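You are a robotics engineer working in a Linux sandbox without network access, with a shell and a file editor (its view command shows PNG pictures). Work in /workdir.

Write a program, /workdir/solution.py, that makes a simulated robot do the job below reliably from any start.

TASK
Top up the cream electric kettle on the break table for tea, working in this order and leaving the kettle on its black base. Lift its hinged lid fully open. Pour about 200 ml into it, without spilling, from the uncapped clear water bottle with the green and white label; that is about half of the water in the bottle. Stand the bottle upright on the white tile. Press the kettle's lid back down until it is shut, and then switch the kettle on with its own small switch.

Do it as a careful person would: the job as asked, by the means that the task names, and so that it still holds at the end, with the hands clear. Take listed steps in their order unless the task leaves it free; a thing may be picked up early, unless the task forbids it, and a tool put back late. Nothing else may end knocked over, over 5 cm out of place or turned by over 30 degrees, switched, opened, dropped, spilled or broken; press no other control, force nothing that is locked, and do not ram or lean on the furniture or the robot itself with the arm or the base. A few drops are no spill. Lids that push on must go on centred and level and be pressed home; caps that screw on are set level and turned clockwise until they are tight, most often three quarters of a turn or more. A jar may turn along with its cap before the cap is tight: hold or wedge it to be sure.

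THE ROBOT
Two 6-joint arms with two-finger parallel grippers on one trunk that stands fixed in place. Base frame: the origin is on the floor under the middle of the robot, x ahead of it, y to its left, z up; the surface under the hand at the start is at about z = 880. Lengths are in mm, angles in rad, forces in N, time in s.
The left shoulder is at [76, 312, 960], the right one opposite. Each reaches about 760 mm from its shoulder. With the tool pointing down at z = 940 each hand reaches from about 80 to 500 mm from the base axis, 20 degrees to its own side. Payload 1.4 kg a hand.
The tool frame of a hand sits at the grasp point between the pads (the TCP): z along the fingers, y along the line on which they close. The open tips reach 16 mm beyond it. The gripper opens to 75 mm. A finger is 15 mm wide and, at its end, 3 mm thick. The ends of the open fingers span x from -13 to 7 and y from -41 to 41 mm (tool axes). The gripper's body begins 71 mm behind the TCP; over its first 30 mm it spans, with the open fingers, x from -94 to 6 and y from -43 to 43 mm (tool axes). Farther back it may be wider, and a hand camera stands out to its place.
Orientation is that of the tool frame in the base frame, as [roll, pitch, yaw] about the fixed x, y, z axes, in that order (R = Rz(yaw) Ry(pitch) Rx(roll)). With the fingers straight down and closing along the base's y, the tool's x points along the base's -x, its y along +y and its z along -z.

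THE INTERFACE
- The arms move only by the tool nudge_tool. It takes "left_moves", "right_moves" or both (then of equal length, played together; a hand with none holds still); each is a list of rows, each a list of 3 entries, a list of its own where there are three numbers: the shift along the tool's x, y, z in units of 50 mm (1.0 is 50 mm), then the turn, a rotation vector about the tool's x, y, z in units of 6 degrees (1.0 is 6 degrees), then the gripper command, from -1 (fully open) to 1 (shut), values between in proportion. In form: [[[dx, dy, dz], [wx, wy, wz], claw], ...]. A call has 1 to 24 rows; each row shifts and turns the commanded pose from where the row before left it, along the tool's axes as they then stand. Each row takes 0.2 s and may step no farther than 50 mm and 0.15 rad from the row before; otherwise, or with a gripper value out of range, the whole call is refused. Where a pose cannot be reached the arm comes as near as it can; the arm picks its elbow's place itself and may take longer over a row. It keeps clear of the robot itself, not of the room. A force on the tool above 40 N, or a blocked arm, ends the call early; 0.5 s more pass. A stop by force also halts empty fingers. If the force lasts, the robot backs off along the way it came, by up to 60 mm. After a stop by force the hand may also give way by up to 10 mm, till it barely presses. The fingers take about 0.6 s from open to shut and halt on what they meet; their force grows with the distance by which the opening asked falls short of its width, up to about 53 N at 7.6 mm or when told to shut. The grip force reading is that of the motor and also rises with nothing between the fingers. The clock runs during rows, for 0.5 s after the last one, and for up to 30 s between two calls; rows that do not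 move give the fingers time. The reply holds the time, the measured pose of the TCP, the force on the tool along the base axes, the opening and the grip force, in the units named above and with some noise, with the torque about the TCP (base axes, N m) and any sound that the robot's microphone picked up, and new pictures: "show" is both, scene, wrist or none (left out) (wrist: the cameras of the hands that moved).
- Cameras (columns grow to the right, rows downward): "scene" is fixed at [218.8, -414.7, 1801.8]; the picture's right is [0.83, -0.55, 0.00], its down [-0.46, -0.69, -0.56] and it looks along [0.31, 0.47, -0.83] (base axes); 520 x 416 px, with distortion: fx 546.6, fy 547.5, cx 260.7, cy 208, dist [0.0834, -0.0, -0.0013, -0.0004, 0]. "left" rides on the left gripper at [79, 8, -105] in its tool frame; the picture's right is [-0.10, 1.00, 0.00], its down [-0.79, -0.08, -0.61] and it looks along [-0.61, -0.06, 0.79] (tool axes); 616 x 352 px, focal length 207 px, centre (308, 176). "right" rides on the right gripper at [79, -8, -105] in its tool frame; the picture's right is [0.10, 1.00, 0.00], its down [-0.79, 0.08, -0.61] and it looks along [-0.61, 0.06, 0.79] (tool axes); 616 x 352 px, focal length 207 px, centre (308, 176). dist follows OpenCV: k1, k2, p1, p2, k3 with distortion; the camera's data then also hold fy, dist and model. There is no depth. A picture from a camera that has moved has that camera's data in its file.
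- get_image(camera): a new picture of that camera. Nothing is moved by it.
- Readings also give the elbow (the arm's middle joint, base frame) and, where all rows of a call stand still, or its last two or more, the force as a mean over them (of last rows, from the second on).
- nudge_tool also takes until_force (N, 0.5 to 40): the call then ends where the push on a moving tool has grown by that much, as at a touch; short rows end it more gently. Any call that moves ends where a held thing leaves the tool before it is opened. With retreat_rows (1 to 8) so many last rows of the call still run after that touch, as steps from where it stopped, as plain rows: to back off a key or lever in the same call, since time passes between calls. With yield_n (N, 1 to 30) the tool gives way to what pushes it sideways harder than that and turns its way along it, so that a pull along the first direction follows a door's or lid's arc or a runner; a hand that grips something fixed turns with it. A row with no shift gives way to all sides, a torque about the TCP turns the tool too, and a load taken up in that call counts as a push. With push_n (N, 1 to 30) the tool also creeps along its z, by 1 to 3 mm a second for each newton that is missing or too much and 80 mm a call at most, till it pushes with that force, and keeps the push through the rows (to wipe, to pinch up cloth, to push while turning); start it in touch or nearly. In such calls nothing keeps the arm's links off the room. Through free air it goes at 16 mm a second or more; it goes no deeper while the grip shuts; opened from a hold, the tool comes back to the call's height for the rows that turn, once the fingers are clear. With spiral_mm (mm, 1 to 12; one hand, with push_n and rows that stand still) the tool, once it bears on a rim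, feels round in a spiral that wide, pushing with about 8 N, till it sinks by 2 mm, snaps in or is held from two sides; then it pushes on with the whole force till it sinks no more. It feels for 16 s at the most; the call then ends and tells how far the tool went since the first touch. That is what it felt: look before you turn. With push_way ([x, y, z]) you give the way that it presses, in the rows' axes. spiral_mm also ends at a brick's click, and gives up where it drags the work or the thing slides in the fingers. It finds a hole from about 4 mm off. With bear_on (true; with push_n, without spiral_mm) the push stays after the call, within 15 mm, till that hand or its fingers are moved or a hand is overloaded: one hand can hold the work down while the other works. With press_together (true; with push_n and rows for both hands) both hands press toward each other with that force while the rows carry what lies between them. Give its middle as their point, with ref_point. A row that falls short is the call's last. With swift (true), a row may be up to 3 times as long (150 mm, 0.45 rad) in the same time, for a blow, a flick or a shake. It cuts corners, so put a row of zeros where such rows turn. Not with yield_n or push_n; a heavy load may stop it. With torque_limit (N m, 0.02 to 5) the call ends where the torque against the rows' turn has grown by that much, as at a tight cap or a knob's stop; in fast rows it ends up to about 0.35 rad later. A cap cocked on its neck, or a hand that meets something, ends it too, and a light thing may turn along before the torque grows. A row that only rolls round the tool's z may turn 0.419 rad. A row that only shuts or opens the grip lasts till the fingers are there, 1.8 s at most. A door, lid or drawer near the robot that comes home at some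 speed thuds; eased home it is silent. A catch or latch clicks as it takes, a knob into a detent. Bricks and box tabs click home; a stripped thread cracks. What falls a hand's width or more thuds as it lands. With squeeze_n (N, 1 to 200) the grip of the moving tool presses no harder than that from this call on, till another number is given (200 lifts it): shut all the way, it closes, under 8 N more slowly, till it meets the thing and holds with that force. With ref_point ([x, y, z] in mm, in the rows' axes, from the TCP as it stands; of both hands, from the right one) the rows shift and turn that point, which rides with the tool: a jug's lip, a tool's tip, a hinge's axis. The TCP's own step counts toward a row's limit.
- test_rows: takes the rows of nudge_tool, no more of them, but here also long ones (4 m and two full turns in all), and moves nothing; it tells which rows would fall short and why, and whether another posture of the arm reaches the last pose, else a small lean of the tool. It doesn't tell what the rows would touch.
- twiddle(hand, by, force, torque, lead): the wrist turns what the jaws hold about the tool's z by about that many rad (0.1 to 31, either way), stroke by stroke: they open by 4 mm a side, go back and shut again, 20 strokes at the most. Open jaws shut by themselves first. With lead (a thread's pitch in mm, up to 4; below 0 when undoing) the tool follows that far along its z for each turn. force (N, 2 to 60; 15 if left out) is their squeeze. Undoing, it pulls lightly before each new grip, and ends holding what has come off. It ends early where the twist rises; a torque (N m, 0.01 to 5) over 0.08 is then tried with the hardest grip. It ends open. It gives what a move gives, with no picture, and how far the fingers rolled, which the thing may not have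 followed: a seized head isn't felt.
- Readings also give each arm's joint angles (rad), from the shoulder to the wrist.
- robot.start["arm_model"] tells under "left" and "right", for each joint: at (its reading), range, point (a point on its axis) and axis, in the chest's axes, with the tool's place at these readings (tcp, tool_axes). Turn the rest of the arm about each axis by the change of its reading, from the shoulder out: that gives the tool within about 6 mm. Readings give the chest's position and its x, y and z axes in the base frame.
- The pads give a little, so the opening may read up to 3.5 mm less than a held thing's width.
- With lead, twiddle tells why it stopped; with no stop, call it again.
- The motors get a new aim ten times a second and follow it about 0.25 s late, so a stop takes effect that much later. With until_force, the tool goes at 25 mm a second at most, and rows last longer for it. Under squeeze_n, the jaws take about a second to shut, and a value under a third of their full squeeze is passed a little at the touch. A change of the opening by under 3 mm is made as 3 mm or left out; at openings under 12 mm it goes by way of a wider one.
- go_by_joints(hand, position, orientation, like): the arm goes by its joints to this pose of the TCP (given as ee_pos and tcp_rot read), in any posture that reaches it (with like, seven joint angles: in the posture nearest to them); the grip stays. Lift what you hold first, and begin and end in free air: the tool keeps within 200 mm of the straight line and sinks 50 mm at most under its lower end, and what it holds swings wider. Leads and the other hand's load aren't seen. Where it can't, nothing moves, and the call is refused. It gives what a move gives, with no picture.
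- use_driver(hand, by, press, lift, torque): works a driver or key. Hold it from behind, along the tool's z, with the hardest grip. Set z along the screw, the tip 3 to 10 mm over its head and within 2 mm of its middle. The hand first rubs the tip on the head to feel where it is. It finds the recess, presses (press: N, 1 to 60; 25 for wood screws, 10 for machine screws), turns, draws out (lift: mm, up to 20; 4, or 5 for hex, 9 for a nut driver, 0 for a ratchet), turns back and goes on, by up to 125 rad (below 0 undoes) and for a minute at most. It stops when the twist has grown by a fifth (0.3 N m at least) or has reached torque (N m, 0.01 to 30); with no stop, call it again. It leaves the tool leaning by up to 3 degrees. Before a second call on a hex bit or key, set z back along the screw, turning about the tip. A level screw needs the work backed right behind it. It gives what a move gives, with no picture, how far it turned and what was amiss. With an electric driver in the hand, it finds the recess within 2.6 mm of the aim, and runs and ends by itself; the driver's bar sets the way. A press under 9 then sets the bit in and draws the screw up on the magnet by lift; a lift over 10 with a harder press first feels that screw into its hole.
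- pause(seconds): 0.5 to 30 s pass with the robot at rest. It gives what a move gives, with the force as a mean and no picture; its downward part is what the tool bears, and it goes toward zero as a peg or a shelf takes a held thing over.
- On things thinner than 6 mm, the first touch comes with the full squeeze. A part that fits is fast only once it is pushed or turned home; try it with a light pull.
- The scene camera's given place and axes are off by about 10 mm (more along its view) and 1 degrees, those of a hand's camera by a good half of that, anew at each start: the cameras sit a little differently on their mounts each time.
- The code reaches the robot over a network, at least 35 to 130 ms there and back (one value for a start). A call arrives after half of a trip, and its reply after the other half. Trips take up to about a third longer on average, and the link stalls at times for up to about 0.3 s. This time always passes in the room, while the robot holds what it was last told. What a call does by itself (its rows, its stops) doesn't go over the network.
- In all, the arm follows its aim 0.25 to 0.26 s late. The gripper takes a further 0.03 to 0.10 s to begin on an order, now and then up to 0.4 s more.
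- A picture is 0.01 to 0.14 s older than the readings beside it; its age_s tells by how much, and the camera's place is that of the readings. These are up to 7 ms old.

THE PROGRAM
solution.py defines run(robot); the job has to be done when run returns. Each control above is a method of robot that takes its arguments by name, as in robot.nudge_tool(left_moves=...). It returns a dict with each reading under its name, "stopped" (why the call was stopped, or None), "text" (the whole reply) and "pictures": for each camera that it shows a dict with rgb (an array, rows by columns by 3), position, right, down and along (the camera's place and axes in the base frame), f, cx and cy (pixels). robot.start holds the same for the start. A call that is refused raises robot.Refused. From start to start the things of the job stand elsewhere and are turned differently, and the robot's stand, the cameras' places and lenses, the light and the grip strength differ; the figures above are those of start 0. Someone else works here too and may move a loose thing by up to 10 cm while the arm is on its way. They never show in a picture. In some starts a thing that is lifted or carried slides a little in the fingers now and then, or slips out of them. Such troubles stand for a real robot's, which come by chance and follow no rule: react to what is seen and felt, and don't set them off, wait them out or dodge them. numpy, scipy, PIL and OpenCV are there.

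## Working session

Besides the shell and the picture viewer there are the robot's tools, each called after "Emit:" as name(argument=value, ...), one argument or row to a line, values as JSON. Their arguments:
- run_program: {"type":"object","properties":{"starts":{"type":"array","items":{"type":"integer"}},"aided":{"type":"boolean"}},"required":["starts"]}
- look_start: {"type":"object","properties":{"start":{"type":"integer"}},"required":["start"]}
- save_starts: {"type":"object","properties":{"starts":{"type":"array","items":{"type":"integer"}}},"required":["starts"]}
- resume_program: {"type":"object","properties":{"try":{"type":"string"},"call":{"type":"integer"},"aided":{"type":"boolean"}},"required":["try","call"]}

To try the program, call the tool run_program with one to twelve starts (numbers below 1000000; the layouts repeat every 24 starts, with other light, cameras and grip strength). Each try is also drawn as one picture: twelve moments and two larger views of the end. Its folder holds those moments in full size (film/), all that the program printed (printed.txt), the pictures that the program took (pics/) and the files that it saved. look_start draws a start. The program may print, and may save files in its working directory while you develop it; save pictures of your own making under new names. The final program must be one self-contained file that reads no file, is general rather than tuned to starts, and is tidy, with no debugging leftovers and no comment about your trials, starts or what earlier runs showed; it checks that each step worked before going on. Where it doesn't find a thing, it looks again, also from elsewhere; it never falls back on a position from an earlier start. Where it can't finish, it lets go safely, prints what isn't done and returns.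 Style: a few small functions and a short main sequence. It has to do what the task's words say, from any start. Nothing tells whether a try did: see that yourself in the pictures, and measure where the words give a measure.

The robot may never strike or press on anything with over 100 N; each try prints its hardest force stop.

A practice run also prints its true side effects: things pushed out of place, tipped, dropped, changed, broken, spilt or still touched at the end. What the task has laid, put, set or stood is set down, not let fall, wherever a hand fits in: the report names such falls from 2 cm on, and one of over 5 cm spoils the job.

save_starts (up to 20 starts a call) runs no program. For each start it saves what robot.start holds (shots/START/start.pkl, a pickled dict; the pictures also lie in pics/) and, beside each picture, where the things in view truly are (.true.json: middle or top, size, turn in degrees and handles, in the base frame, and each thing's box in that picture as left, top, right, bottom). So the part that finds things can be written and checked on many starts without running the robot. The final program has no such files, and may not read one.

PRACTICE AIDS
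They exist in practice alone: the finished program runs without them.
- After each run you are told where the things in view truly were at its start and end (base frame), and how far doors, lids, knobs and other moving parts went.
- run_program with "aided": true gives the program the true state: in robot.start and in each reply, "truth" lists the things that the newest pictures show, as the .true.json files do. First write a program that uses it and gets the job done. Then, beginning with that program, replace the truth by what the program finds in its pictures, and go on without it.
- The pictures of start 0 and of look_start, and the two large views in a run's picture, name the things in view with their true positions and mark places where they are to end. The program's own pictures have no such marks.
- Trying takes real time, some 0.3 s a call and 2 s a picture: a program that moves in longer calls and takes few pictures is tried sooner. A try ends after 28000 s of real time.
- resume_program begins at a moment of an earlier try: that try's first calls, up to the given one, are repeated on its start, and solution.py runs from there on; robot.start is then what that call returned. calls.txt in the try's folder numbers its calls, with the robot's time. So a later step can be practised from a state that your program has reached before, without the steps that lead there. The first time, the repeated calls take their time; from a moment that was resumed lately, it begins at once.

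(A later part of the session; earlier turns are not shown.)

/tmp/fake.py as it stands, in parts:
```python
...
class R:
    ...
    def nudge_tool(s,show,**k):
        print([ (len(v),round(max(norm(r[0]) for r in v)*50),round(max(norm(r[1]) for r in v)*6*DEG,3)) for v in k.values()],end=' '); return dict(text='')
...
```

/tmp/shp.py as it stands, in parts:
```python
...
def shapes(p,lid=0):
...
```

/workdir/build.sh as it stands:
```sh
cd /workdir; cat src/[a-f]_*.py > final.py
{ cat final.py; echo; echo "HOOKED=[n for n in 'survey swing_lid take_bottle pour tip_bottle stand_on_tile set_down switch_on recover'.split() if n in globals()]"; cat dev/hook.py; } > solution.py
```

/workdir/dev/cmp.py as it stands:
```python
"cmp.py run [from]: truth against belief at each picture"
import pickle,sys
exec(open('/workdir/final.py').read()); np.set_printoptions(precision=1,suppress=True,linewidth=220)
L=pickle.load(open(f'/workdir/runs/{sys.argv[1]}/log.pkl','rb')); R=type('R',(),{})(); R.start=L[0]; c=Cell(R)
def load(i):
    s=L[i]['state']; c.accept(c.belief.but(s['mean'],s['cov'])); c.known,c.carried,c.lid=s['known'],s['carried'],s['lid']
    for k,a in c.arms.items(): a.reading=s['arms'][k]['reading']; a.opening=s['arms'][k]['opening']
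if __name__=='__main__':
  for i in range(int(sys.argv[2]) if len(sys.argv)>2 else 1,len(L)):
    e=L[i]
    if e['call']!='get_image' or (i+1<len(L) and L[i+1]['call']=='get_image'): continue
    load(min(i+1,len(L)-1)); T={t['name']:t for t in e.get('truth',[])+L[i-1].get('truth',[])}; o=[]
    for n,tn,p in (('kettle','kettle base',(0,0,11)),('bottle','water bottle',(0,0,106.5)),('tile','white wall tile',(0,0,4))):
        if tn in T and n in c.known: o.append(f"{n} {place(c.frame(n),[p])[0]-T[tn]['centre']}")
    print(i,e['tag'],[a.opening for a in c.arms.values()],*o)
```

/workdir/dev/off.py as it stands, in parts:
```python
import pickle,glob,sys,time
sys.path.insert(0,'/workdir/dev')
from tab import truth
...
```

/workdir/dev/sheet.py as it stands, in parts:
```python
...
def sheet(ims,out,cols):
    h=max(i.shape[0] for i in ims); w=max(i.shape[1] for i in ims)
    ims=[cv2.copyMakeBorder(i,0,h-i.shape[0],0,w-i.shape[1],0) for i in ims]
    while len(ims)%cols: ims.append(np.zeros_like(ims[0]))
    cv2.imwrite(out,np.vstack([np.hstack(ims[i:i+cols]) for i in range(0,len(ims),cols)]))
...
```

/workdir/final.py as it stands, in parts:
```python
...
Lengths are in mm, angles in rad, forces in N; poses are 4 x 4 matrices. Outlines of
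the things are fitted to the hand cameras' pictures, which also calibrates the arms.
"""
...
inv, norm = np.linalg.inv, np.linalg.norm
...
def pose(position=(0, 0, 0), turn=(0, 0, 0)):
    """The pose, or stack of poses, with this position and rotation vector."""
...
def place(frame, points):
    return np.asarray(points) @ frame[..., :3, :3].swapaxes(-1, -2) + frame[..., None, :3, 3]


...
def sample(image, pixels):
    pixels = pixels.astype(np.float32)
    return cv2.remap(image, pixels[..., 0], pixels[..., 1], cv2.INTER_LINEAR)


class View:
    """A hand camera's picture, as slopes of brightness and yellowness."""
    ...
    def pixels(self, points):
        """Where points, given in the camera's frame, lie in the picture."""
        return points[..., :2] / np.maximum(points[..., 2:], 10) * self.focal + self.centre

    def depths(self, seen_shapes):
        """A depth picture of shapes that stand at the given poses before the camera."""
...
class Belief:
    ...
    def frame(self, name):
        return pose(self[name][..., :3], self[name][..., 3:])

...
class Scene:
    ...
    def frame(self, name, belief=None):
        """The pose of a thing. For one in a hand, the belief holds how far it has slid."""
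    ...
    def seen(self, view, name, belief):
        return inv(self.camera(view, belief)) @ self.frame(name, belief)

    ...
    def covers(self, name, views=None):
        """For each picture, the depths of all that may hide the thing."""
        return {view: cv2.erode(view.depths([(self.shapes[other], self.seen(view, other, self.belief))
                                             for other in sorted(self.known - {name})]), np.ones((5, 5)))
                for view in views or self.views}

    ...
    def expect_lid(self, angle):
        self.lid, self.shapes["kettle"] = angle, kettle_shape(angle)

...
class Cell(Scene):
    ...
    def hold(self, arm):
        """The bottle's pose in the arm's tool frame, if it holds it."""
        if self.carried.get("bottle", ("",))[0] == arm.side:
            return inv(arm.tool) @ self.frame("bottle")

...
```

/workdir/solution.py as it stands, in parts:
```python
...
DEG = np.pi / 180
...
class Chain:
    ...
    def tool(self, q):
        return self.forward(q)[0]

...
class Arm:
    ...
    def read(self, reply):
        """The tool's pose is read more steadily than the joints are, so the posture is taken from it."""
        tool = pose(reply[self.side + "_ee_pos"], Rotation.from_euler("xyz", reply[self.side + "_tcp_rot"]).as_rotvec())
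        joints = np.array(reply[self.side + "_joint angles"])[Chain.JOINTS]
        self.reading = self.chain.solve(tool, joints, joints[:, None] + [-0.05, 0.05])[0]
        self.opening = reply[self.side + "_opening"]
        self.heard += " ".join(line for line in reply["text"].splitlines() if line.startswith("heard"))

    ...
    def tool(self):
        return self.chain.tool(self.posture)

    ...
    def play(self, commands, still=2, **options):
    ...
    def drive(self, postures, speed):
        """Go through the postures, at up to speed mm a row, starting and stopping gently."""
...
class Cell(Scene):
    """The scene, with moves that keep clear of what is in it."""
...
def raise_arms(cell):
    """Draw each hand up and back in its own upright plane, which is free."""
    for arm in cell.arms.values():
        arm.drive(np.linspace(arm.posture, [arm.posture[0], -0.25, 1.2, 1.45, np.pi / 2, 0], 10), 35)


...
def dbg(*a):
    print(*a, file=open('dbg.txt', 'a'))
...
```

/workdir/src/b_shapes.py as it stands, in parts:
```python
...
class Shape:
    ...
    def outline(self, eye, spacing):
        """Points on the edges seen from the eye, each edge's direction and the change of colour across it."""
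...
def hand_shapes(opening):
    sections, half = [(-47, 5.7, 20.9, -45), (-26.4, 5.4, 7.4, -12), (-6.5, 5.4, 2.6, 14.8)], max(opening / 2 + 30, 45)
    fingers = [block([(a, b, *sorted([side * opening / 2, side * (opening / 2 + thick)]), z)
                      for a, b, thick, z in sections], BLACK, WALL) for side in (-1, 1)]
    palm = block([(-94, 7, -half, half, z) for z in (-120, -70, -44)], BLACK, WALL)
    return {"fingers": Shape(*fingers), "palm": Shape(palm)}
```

View /tmp/a.png

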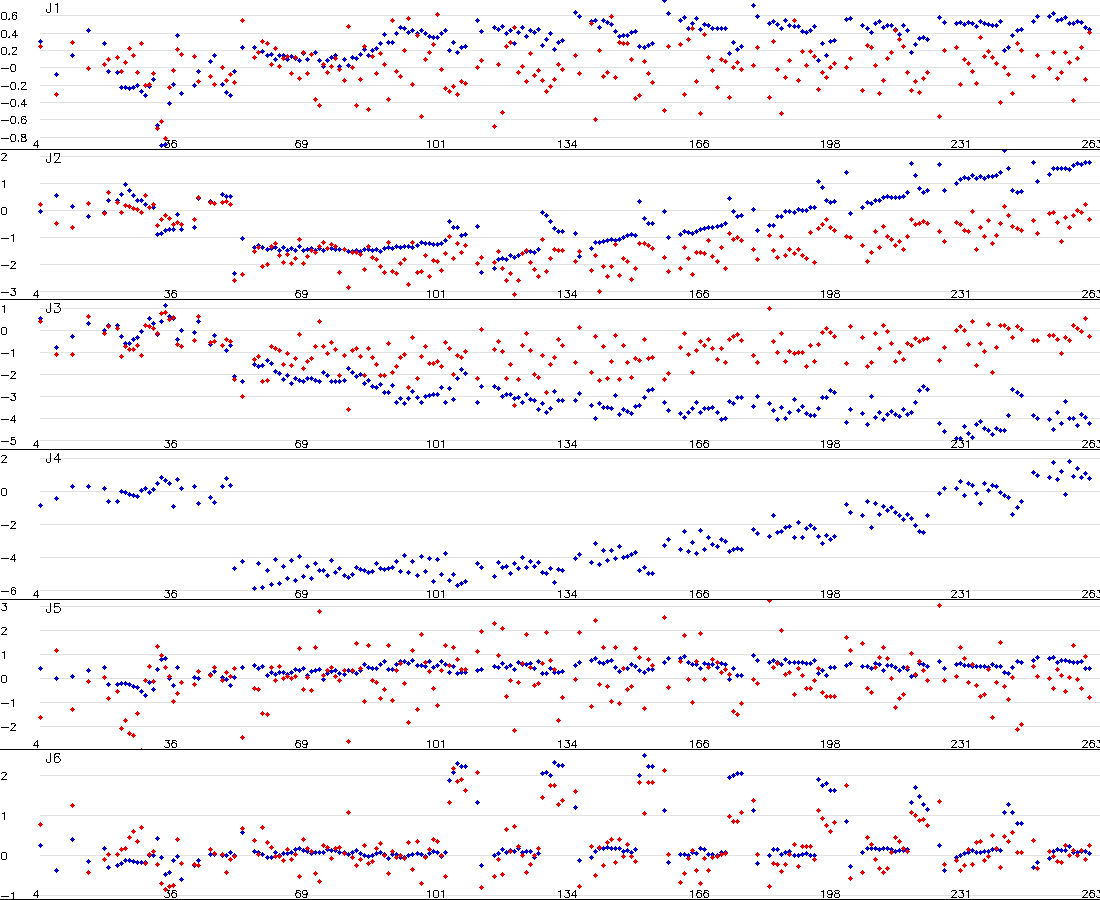

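```bash
cd /workdir; cat > dev/exp2.py <<'E'
def _run(robot):
    cell = Cell(robot); raise_arms(cell); arm = cell.arms['left']; np.set_printoptions(precision=2)
    rest = np.array([0, .55, .9, .05, 1.57, 0]); arm.drive(np.linspace(arm.posture, rest, 8), 35); T = arm.chain.tool(rest)
    def raw(rows):
        r = robot.nudge_tool(left_moves=rows); arm.read(r)
    def block(name, f, n=24):
        out = []
        for i in range(n): f(1 - 2 * (i % 2)); out.append((rest - arm.reading) / DEG)
        out = np.array(out); dbg(name, 'J2', out[:, 1].reshape(-1, 6).mean(1), 'J3', out[:, 2].reshape(-1, 6).mean(1), 'J4', out[:, 3].reshape(-1, 6).mean(1), 'sd', out[::2].std(0)[1:4], 'alt', (out[::2] - out[1::2]).mean(0)[1:4] / 2)
    def wig(prof, j, still=1): return lambda w: arm.play(rest + np.outer(prof, j) * w * DEG, still=still)
    def go(q):
        t = arm.chain.tool(q); r = robot.go_by_joints(hand='left', position=t[:3, 3].tolist(), orientation=Rotation.from_matrix(t[:3, :3]).as_euler('xyz').tolist(), like=np.insert(q, 2, 0).tolist()); arm.read(r); return r
    J4 = np.array([0, 0, 0, 1, 0, 0]); ALL = np.array([0, 1, 1, 1, 0, 0])
    block('trans', lambda w: raw([[[w * s, 0, 0], [0, 0, 0], -1] for s in (.2, .2, -.1, -.1, -.1, -.1, 0)]))
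    block('rot', lambda w: raw([[[0, 0, 0], [0, w * s, 0], -1] for s in (.3, .3, -.15, -.15, -.15, -.15, 0)]))
    block('A', wig([1.5, 2.5, 1.9, 1.25, .6, 0], J4))
    block('big', wig([4, 0, -4, 0, 4, 0, -4, 0, 4, 0, -4, 0, 4, 2, 1, 0], J4))
    block('all', wig([1.2, 2, 1.5, 1, .5, 0], ALL))
    r = go(rest + 2 * DEG * J4); t0 = r['t']; r = go(rest); dbg(r['t'] - t0, r['text'][:200], '...', r['text'][-200:])
    block('all', wig([1.2, 2, 1.5, 1, .5, 0], ALL), 12)
    block('go', lambda w: (go(rest + w * 2.5 * DEG * J4), go(rest)))
    block('goall', lambda w: (go(rest + w * 2 * DEG * ALL), go(rest)))
E
sh build.sh; cat dev/exp2.py >> solution.py
```

```text
(no output)
```

Emit:
run_program(
  starts=[11],
  aided=true,
)

```text
start 11: the program ran to its end; ended at 399 s after 234 calls; force stops 0; side effects: none; picture: runs/013_start11/film.png
truly, at the start (base frame, mm): kettle lid middle [721.0, -155.0, 1095.0], turned to -0.0 degrees (shut 0.0, open 82.0); water bottle middle [524.0, -68.0, 986.0], turned -76.0 degrees; kettle middle [720.0, -183.0, 994.0], turned -90.0 degrees; white wall tile middle [366.0, -132.0, 884.0], turned 63.0 degrees; kettle switch middle [623.0, -208.0, 918.0], turned to 0.0 degrees (shut 0.0, open 14.0); teaspoon middle [450.0, 470.0, 887.0], turned -170.0 degrees; enamel mug middle [440.0, 320.0, 920.0], turned -120.0 degrees; microwave door middle [328.0, -544.0, 1021.0], turned to 0.0 degrees (shut 0.0, open 100.0); kettle base middle [720.0, -152.0, 891.0], turned -90.0 degrees; microwave cord middle [785.0, -380.0, 909.0]; enamel mug middle [440.0, 180.0, 920.0], turned -180.0 degrees; microwave plug middle [878.0, -330.0, 1050.0], turned -90.0 degrees; ham sandwich middle [600.0, 530.0, 898.0];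 dish towel middle [613.0, 397.0, 881.0], its own corners [[543.0, 501.0, 881.0], [537.0, 304.0, 881.0], [675.0, 296.0, 881.0], [682.0, 493.0, 881.0]], 100% lying open; kettle cord middle [849.0, -94.0, 919.0]; paper cup middle [620.0, 100.0, 936.0], turned -180.0 degrees
truly, at the end (base frame, mm): kettle lid middle [721.0, -155.0, 1095.0], turned to -0.0 degrees (shut 0.0, open 82.0); water bottle middle [524.0, -68.0, 986.0], turned -76.0 degrees; kettle middle [720.0, -183.0, 994.0], turned -90.0 degrees; white wall tile middle [366.0, -132.0, 884.0], turned 63.0 degrees; kettle switch middle [623.0, -208.0, 918.0], turned to 0.0 degrees (shut 0.0, open 14.0); microwave door middle [328.0, -544.0, 1021.0], turned to 0.0 degrees (shut 0.0, open 100.0); radio middle [792.0, 400.0, 976.0], turned -90.0 degrees; radio tuning knob middle [741.0, 301.0, 936.0], turned to 0.0 degrees (shut 0.0, open 270.0); radio volume knob middle [741.0, 348.0, 936.0], turned to 0.0 degrees (shut 0.0, open 270.0); paper cup middle [620.0, 100.0, 936.0], turned -180.0 degrees; dish towel middle [613.0, 397.0, 881.0], its own corners [[543.0, 501.0, 881.0], [537.0, 304.0, 881.0], [675.0, 296.0, 881.0], [682.0, 493.0, 881.0]], 100% lying open; microwave turntable middle [494.0, -553.0, 928.0], turned to 0.0 degrees (shut 0.0, open 90.0); enamel mug middle [440.0, 320.0, 920.0], turned -120.0 degrees; ham sandwich middle [600.0, 530.0, 898.0]; enamel mug middle [440.0, 180.0, 920.0], turned -180.0 degrees; kettle plug middle [878.0, -60.0, 1050.0], turned -90.0 degrees
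truly, parts that move: kettle lid turns from 0 (shut) to 82 (open) degrees: -0 at the start, -0 to -0 on the way, -0 at the end; kettle switch turns from 0 (shut) to 14 (open) degrees: 0 at the start, 0 to 0 on the way, 0 at the end; microwave door turns from 0 (shut) to 100 (open) degrees: 0 at the start, 0 to 0 on the way, 0 at the end; radio volume knob turns from 0 (shut) to 270 (open) degrees: 0 at the start, 0 to 0 on the way, 0 at the end; radio tuning knob turns from 0 (shut) to 270 (open) degrees: 0 at the start, 0 to 0 on the way, 0 at the end; microwave turntable turns from 0 (shut) to 90 (open) degrees: 0 at the start, 0 to 0 on the way, 0 at the end
```

```bash
cd /workdir; cat runs/013_start11/dbg.txt | cut -c1-250
```

```text
trans J2 [-0.08 -0.08 -0.19 -0.04] J3 [-0.39 -0.32 -0.23 -0.59] J4 [0.31 0.31 0.31 0.36] sd [0.2  0.27 0.16] alt [ 0.78 -0.5   0.7 ]
rot J2 [-0.04  0.03 -0.1  -0.04] J3 [-0.2  -0.12 -0.17 -0.39] J4 [0.16 0.01 0.04 0.2 ] sd [0.18 0.34 0.22] alt [-0.91  0.59 -0.76]
A J2 [ 0.16 -0.03 -0.01  0.12] J3 [-0.16 -0.58 -0.51 -0.58] J4 [0.06 0.33 0.25 0.24] sd [0.12 0.3  0.27] alt [ 0.01 -0.07 -0.48]
big J2 [0.39 0.77 1.08 1.62] J3 [-1.5  -2.6  -3.09 -4.17] J4 [0.66 1.23 1.64 2.02] sd [0.49 1.27 0.67] alt [-0.07  0.17 -0.6 ]
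all J2 [2.26 2.24 2.18 2.59] J3 [-5.1  -4.79 -4.62 -5.01] J4 [2.62 2.42 2.09 2.33] sd [0.28 0.59 0.43] alt [-0.75 -0.21 -0.46]
0.8000000000000114 t: 299.3
left_ee_pos: [694.8, 299.9, 1248.5]
left_tcp_rot: [-0.012, 1.503, -0.012]
left_ft_force: [-5.7, 0.4, -2.8]
left_moment: [0.0, -0.02, 0.0]
left_opening: 75.0
left_gripper_force: 0.0
left_joint ... 7, 0.0, 1.182, 1.457, 1.571, 0.0]
right_elbow: [18.1, -300.0, 1217.2]
chest position: [-0.0, 0.0, 960.0]
chest axes: [[1.0, 0.0, 0.0], [0.0, 1.0, 0.0], [0.0, 0.0, 1.0]]
head pan, tilt: [-0.358, 0.864]
all J2 [ 0.01 -0.12] J3 [-0.2   0.23] J4 [-0.1  -0.43] sd [0.15 0.47 0.39] alt [-0.68 -0.26 -0.36]
go J2 [0.33 0.28 0.19 0.14] J3 [-0.13 -0.09 -0.14 -0.17] J4 [ 0.04  0.04  0.11 -0.06] sd [0.1  0.11 0.23] alt [-0.01  0.06 -0.57]
goall J2 [-0.12 -0.14 -0.1  -0.03] J3 [-0.14 -0.19 -0.05 -0.28] J4 [-0.1  -0.06  0.06  0.05] sd [0.07 0.38 0.29] alt [-1.03 -0.41 -0.59]
end real 188 errors {'left': array([0., 0., 0., 0., 0., 0.]), 'right': array([0., 0., 0., 0., 0., 0.])}
```

```bash
cd /workdir; sed -n '31,40p' runs/012_start0/calls.txt | tr '\n' ';'; ls runs/012_start0/film | tr '\n' ' '; cat > dev/ov3.py <<'E'
"ov3.py out cols scale run:index:name[:crop] ... overlay of the belief after that picture"
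import sys; args=sys.argv[1:]; ims=[]; sys.path.insert(0,'/workdir/dev'); from sheet import sheet
for spec in args[3:]:
    t=spec.split(':'); sys.argv=['',t[0]]; __name__='x'; exec(open('/workdir/dev/cmp.py').read()); i=int(t[1]); j=i+1
    while j<len(L)-1 and L[j]['call']=='get_image': j+=1
    load(i if t[2].endswith('-') else min(j,len(L)-1)); side=L[i]['kw']['camera']; c.expect_lid(c.lid)
    for k,a in c.arms.items():
        a.reading=L[i]['state']['arms'][k]['reading']; a.opening=L[i]['state']['arms'][k]['opening']
        for n,sh in hand_shapes(a.opening).items(): c.shapes[k+' '+n]=sh; c.carried[k+' '+n]=(k,np.eye(4)); c.known.add(k+' '+n)
    v=View(side,L[i]['pictures'][side]); sc=float(args[2]); im=cv2.resize(L[i]['pictures'][side]['rgb'][:,:,::-1],None,fx=sc,fy=sc,interpolation=cv2.INTER_CUBIC)
    for n in t[2].rstrip('-').split('+'):
        n=side+' fingers' if n=='f' else n
        if not n: continue
        f=c.seen(v,n,c.belief); px=v.outline(c.shapes[n],f,np.minimum(c.covers(n,[v])[v],v.depths([(c.shapes[n],f)])))[1]
        for p in px: cv2.circle(im,tuple(np.rint((p+.5)*sc-.5).astype(int).tolist()),0 if sc<2 else 1,(255,0,255),-1)
    im=cv2.rotate(im,cv2.ROTATE_180)
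    if len(t)>3: x0,y0,x1,y1=(int(int(u)*sc) for u in t[3].split(',')); im=im[y0:y1,x0:x1].copy()
    cv2.putText(im,':'.join(t[:2]),(3,14),0,0.5,(0,255,255),1); ims.append(im)
sheet(ims,args[0],int(args[1]))
E
python3 dev/ov3.py /tmp/a.png 3 2 012_start11:53:bottle+f-:200,30,420,352 012_start11:56:bottle+f:200,30,420,352 012_start11:252:bottle+f:200,30,420,352
python3 - <<'E'
import cv2,glob,numpy as np
fs=sorted(glob.glob('/workdir/runs/012_start0/film/*'))[8:12]
cv2.imwrite('/tmp/b.png',np.hstack([cv2.imread(f)[:,180:500] for f in fs]))
E
```

```text
31 69.2 s nudge_tool;32 73.6 s nudge_tool;33 78.0 s nudge_tool;34 82.4 s nudge_tool;35 84.6 s nudge_tool;36 87.6 s nudge_tool;37 93.1 s nudge_tool;38 97.7 s nudge_tool;39 97.8 s get_image;40 97.9 s get_image;00_0s.png 01_6s.png 02_23s.png 03_30s.png 04_37s.png 05_45s.png 06_58s.png 07_65s.png 08_74s.png 09_82s.png 10_93s.png 11_98s.png 
```

View /tmp/a.png

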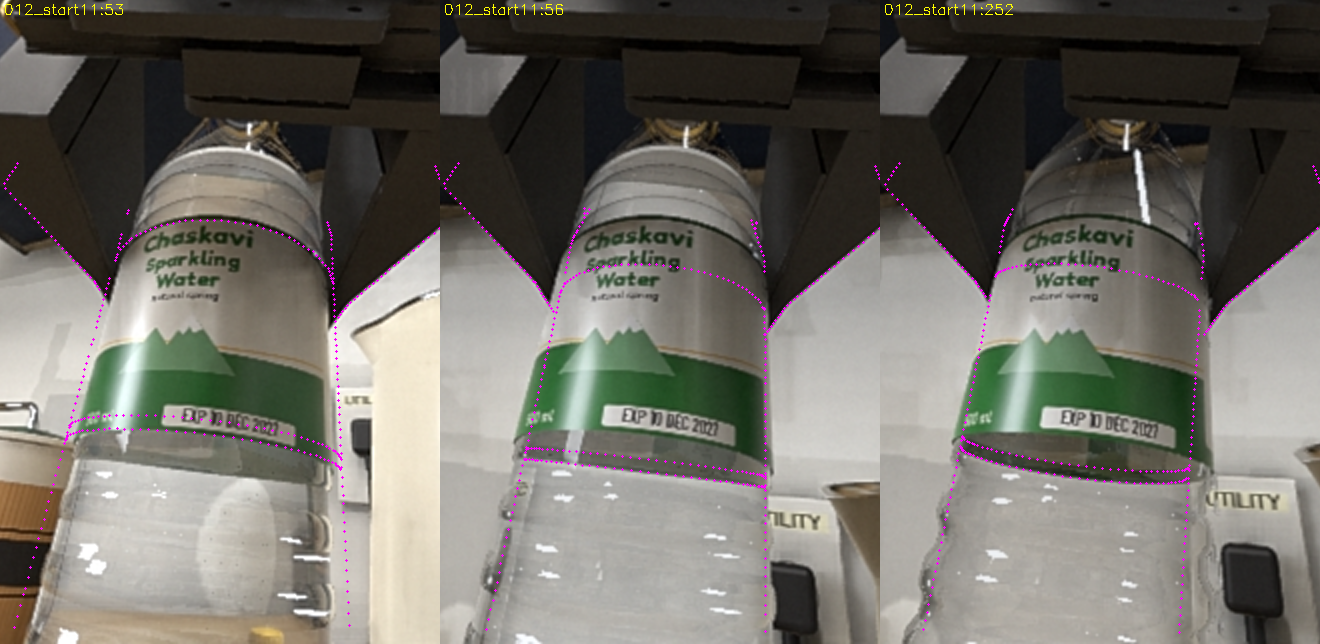

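View /tmp/b.png

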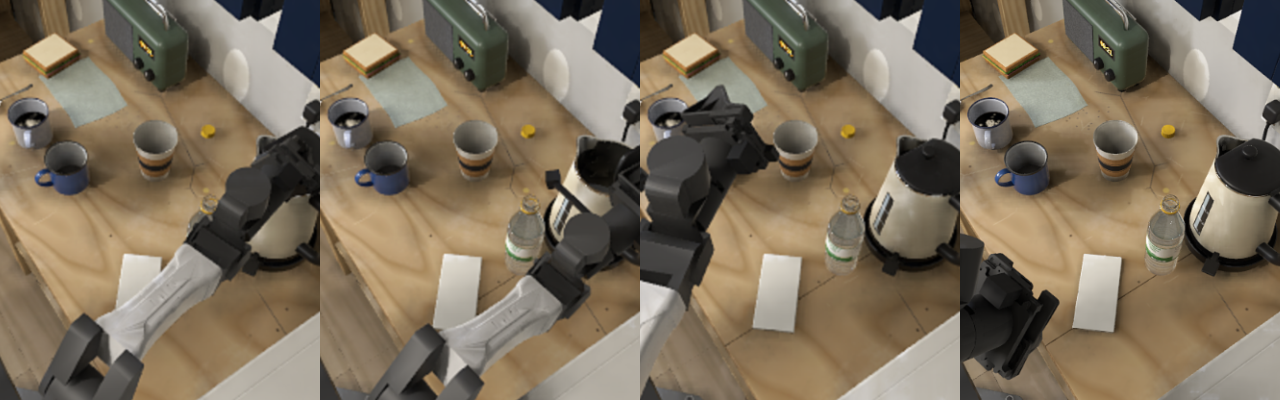

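```bash
cd /workdir; export OMP_NUM_THREADS=1; cat > /tmp/lab.py <<'E'
import sys,time
for run,ref,idx in (('011_start1',48,(51,76)),('012_start11',53,(56,111,115,135,139,157,179,202,206,225,248,252))):
  sys.argv=['',run]; __name__='x'; exec(open('/workdir/dev/cmp.py').read()); load(ref); a=c.arms['right']; hold=c.carried['bottle'][1]
  eye=inv(a.seat@c.belief.frame('right camera'))
  LABEL=np.array([(-32*np.cos(t),32*np.sin(t),z) for t in np.linspace(-1,1,25) for z in range(60,115,2)])
  def img(i,mode,blur):
      rgb=cv2.GaussianBlur(L[i]['pictures']['right']['rgb'].astype(np.float32),(0,0),blur)+15
      g=np.log(rgb[...,1]/rgb[...,0]); b=np.log(rgb.mean(2)); b=b-cv2.GaussianBlur(b,(0,0),5)
      return np.dstack([g,b*mode])
  v=View('right',L[ref]['pictures']['right']); rnd=np.random.default_rng(0)
  def lab(im,holds):
      s=sample(im,v.pixels(place(eye@holds,LABEL))); s=(s-s.mean(1,keepdims=True)).reshape(len(s),-1); return s/norm(s,axis=1,keepdims=True)
  for mode,blur in ((0,1.2),(.5,1.2),(1,1.2)):
    r=lab(img(ref,mode,blur),hold[None])[0]; print(run,mode,blur)
    for i in idx:
      im=img(i,mode,blur); S=np.array([7,.3,7,DEG,5*DEG,10*DEG]); mean=np.zeros(6); cov=np.diag(S**2); t0=time.time()
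      for _ in range(12):
        p=np.vstack([mean,rnd.multivariate_normal(mean,cov,300)]); H=hold@pose(p[:,:3]+90*Z,p[:,3:])@pose(-90*Z); sc=lab(im,H)@r
        o=np.argsort(-sc+.003*((p/S)**2).sum(1)); mean=p[o[:25]].mean(0); cov=.3*cov+.9*np.cov(p[o[:25]].T)
      print('  ',i,'%.2f'%sc[o[0]],p[o[0],:3],p[o[0],3:]/DEG,end=';' if len(idx)>2 and idx.index(i)%3!=2 else '\n')
print(time.time()-t0)
E
python3 /tmp/lab.py
```

```text
<function run at 0x7fb30768e160> 0 1.2
   51 0.98 [-0.3  0.  -0.1] [-0.1 -0.1 -0.3]
   76 0.98 [-0.3 -0.   0. ] [-0.1 -0.2 -0.6]
<function run at 0x7fb30768e160> 0.5 1.2
   51 0.96 [-0.2 -0.  -0.3] [ 0.1  0.3 -0.1]
   76 0.96 [-0.4 -0.1  0. ] [ 0.  -0.2 -0.4]
<function run at 0x7fb30768e160> 1 1.2
   51 0.94 [-0.2  0.  -0.3] [0.2 0.4 0.2]
   76 0.93 [-0.5 -0.2 -0.2] [-0.   0.1 -0.4]
<function run at 0x7fb30768e0c0> 0 1.2
   56 0.95 [0.8 0.1 1.2] [-0.1 -1.5  1.7];   111 0.91 [ 0.   0.1 -0. ] [ 0.1 -0.1  0.2];   115 0.95 [0.5 0.1 1.1] [-0.1 -1.7  1.6]
   135 0.91 [ 0.   0.1 -0.1] [ 0.1 -0.2  0.5];   139 0.95 [0.2 0.1 1. ] [-0.1 -1.9  1.7];   157 0.91 [0.  0.  0.1] [ 0.1 -0.4  0.5]
   179 0.91 [-0.3  0.1  0.2] [ 0.1 -0.9  0.5];   202 0.91 [-0.2  0.1  0.1] [ 0.1 -0.7  0. ];   206 0.95 [-0.1  0.1  0.9] [-0.2 -1.9  1.6]
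   225 0.91 [-0.3  0.   0.1] [ 0.  -0.8 -0. ];   248 0.91 [-0.3  0.   0.1] [ 0.1 -0.8 -0.2];   252 0.95 [-0.1  0.   0.8] [-0.  -1.9  1.2]
<function run at 0x7fb30768e0c0> 0.5 1.2
   56 0.94 [0.7 0.2 0.8] [-0.4 -1.1  1.4];   111 0.88 [-0.4  0.1  0.1] [-0.  -0.5  0.2];   115 0.93 [0.3 0.2 0.7] [-0.4 -1.1  1.5]
   135 0.88 [-0.5  0.1  0. ] [-0.1 -0.7  0.4];   139 0.93 [-0.   0.2  0.8] [-0.4 -1.7  1.5];   157 0.88 [-0.5  0.1  0.2] [-0.1 -0.7  0.3]
   179 0.88 [-0.7  0.1  0.1] [-0.1 -1.   0.2];   202 0.88 [-0.7  0.1  0.2] [-0.  -1.2 -0. ];   206 0.93 [-0.2  0.2  0.7] [-0.4 -1.7  1.4]
   225 0.88 [-0.7  0.1  0.2] [ 0.  -1.3  0. ];   248 0.88 [-0.6  0.1  0.4] [-0.  -1.4 -0.1];   252 0.92 [-0.4  0.2  0.7] [-0.3 -1.8  1.2]
<function run at 0x7fb30768e0c0> 1 1.2
   56 0.91 [0.6 0.2 0.7] [-0.5 -0.9  1.2];   111 0.85 [-0.5  0.1 -0.1] [-0.1 -0.3  0.1];   115 0.90 [0.1 0.3 0.4] [-0.5 -0.9  1.4]
   135 0.84 [-0.7  0.1 -0.2] [-0.1 -0.5  0.5];   139 0.90 [-0.2  0.2  0.6] [-0.5 -1.5  1.4];   157 0.84 [-0.7  0.1 -0.1] [-0.1 -0.5  0.4]
   179 0.84 [-0.7  0.1  0.2] [-0.1 -1.2  0.3];   202 0.84 [-0.7  0.1  0.1] [-0.1 -1.1  0.1];   206 0.88 [-0.3  0.2  0.5] [-0.5 -1.4  1.3]
   225 0.83 [-0.8  0.1  0.1] [-0.  -1.2  0.1];   248 0.84 [-0.7  0.1  0.3] [ 0.  -1.3  0. ];   252 0.88 [-0.6  0.2  0.4] [-0.4 -1.5  0.9]
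0.12105727195739746
```

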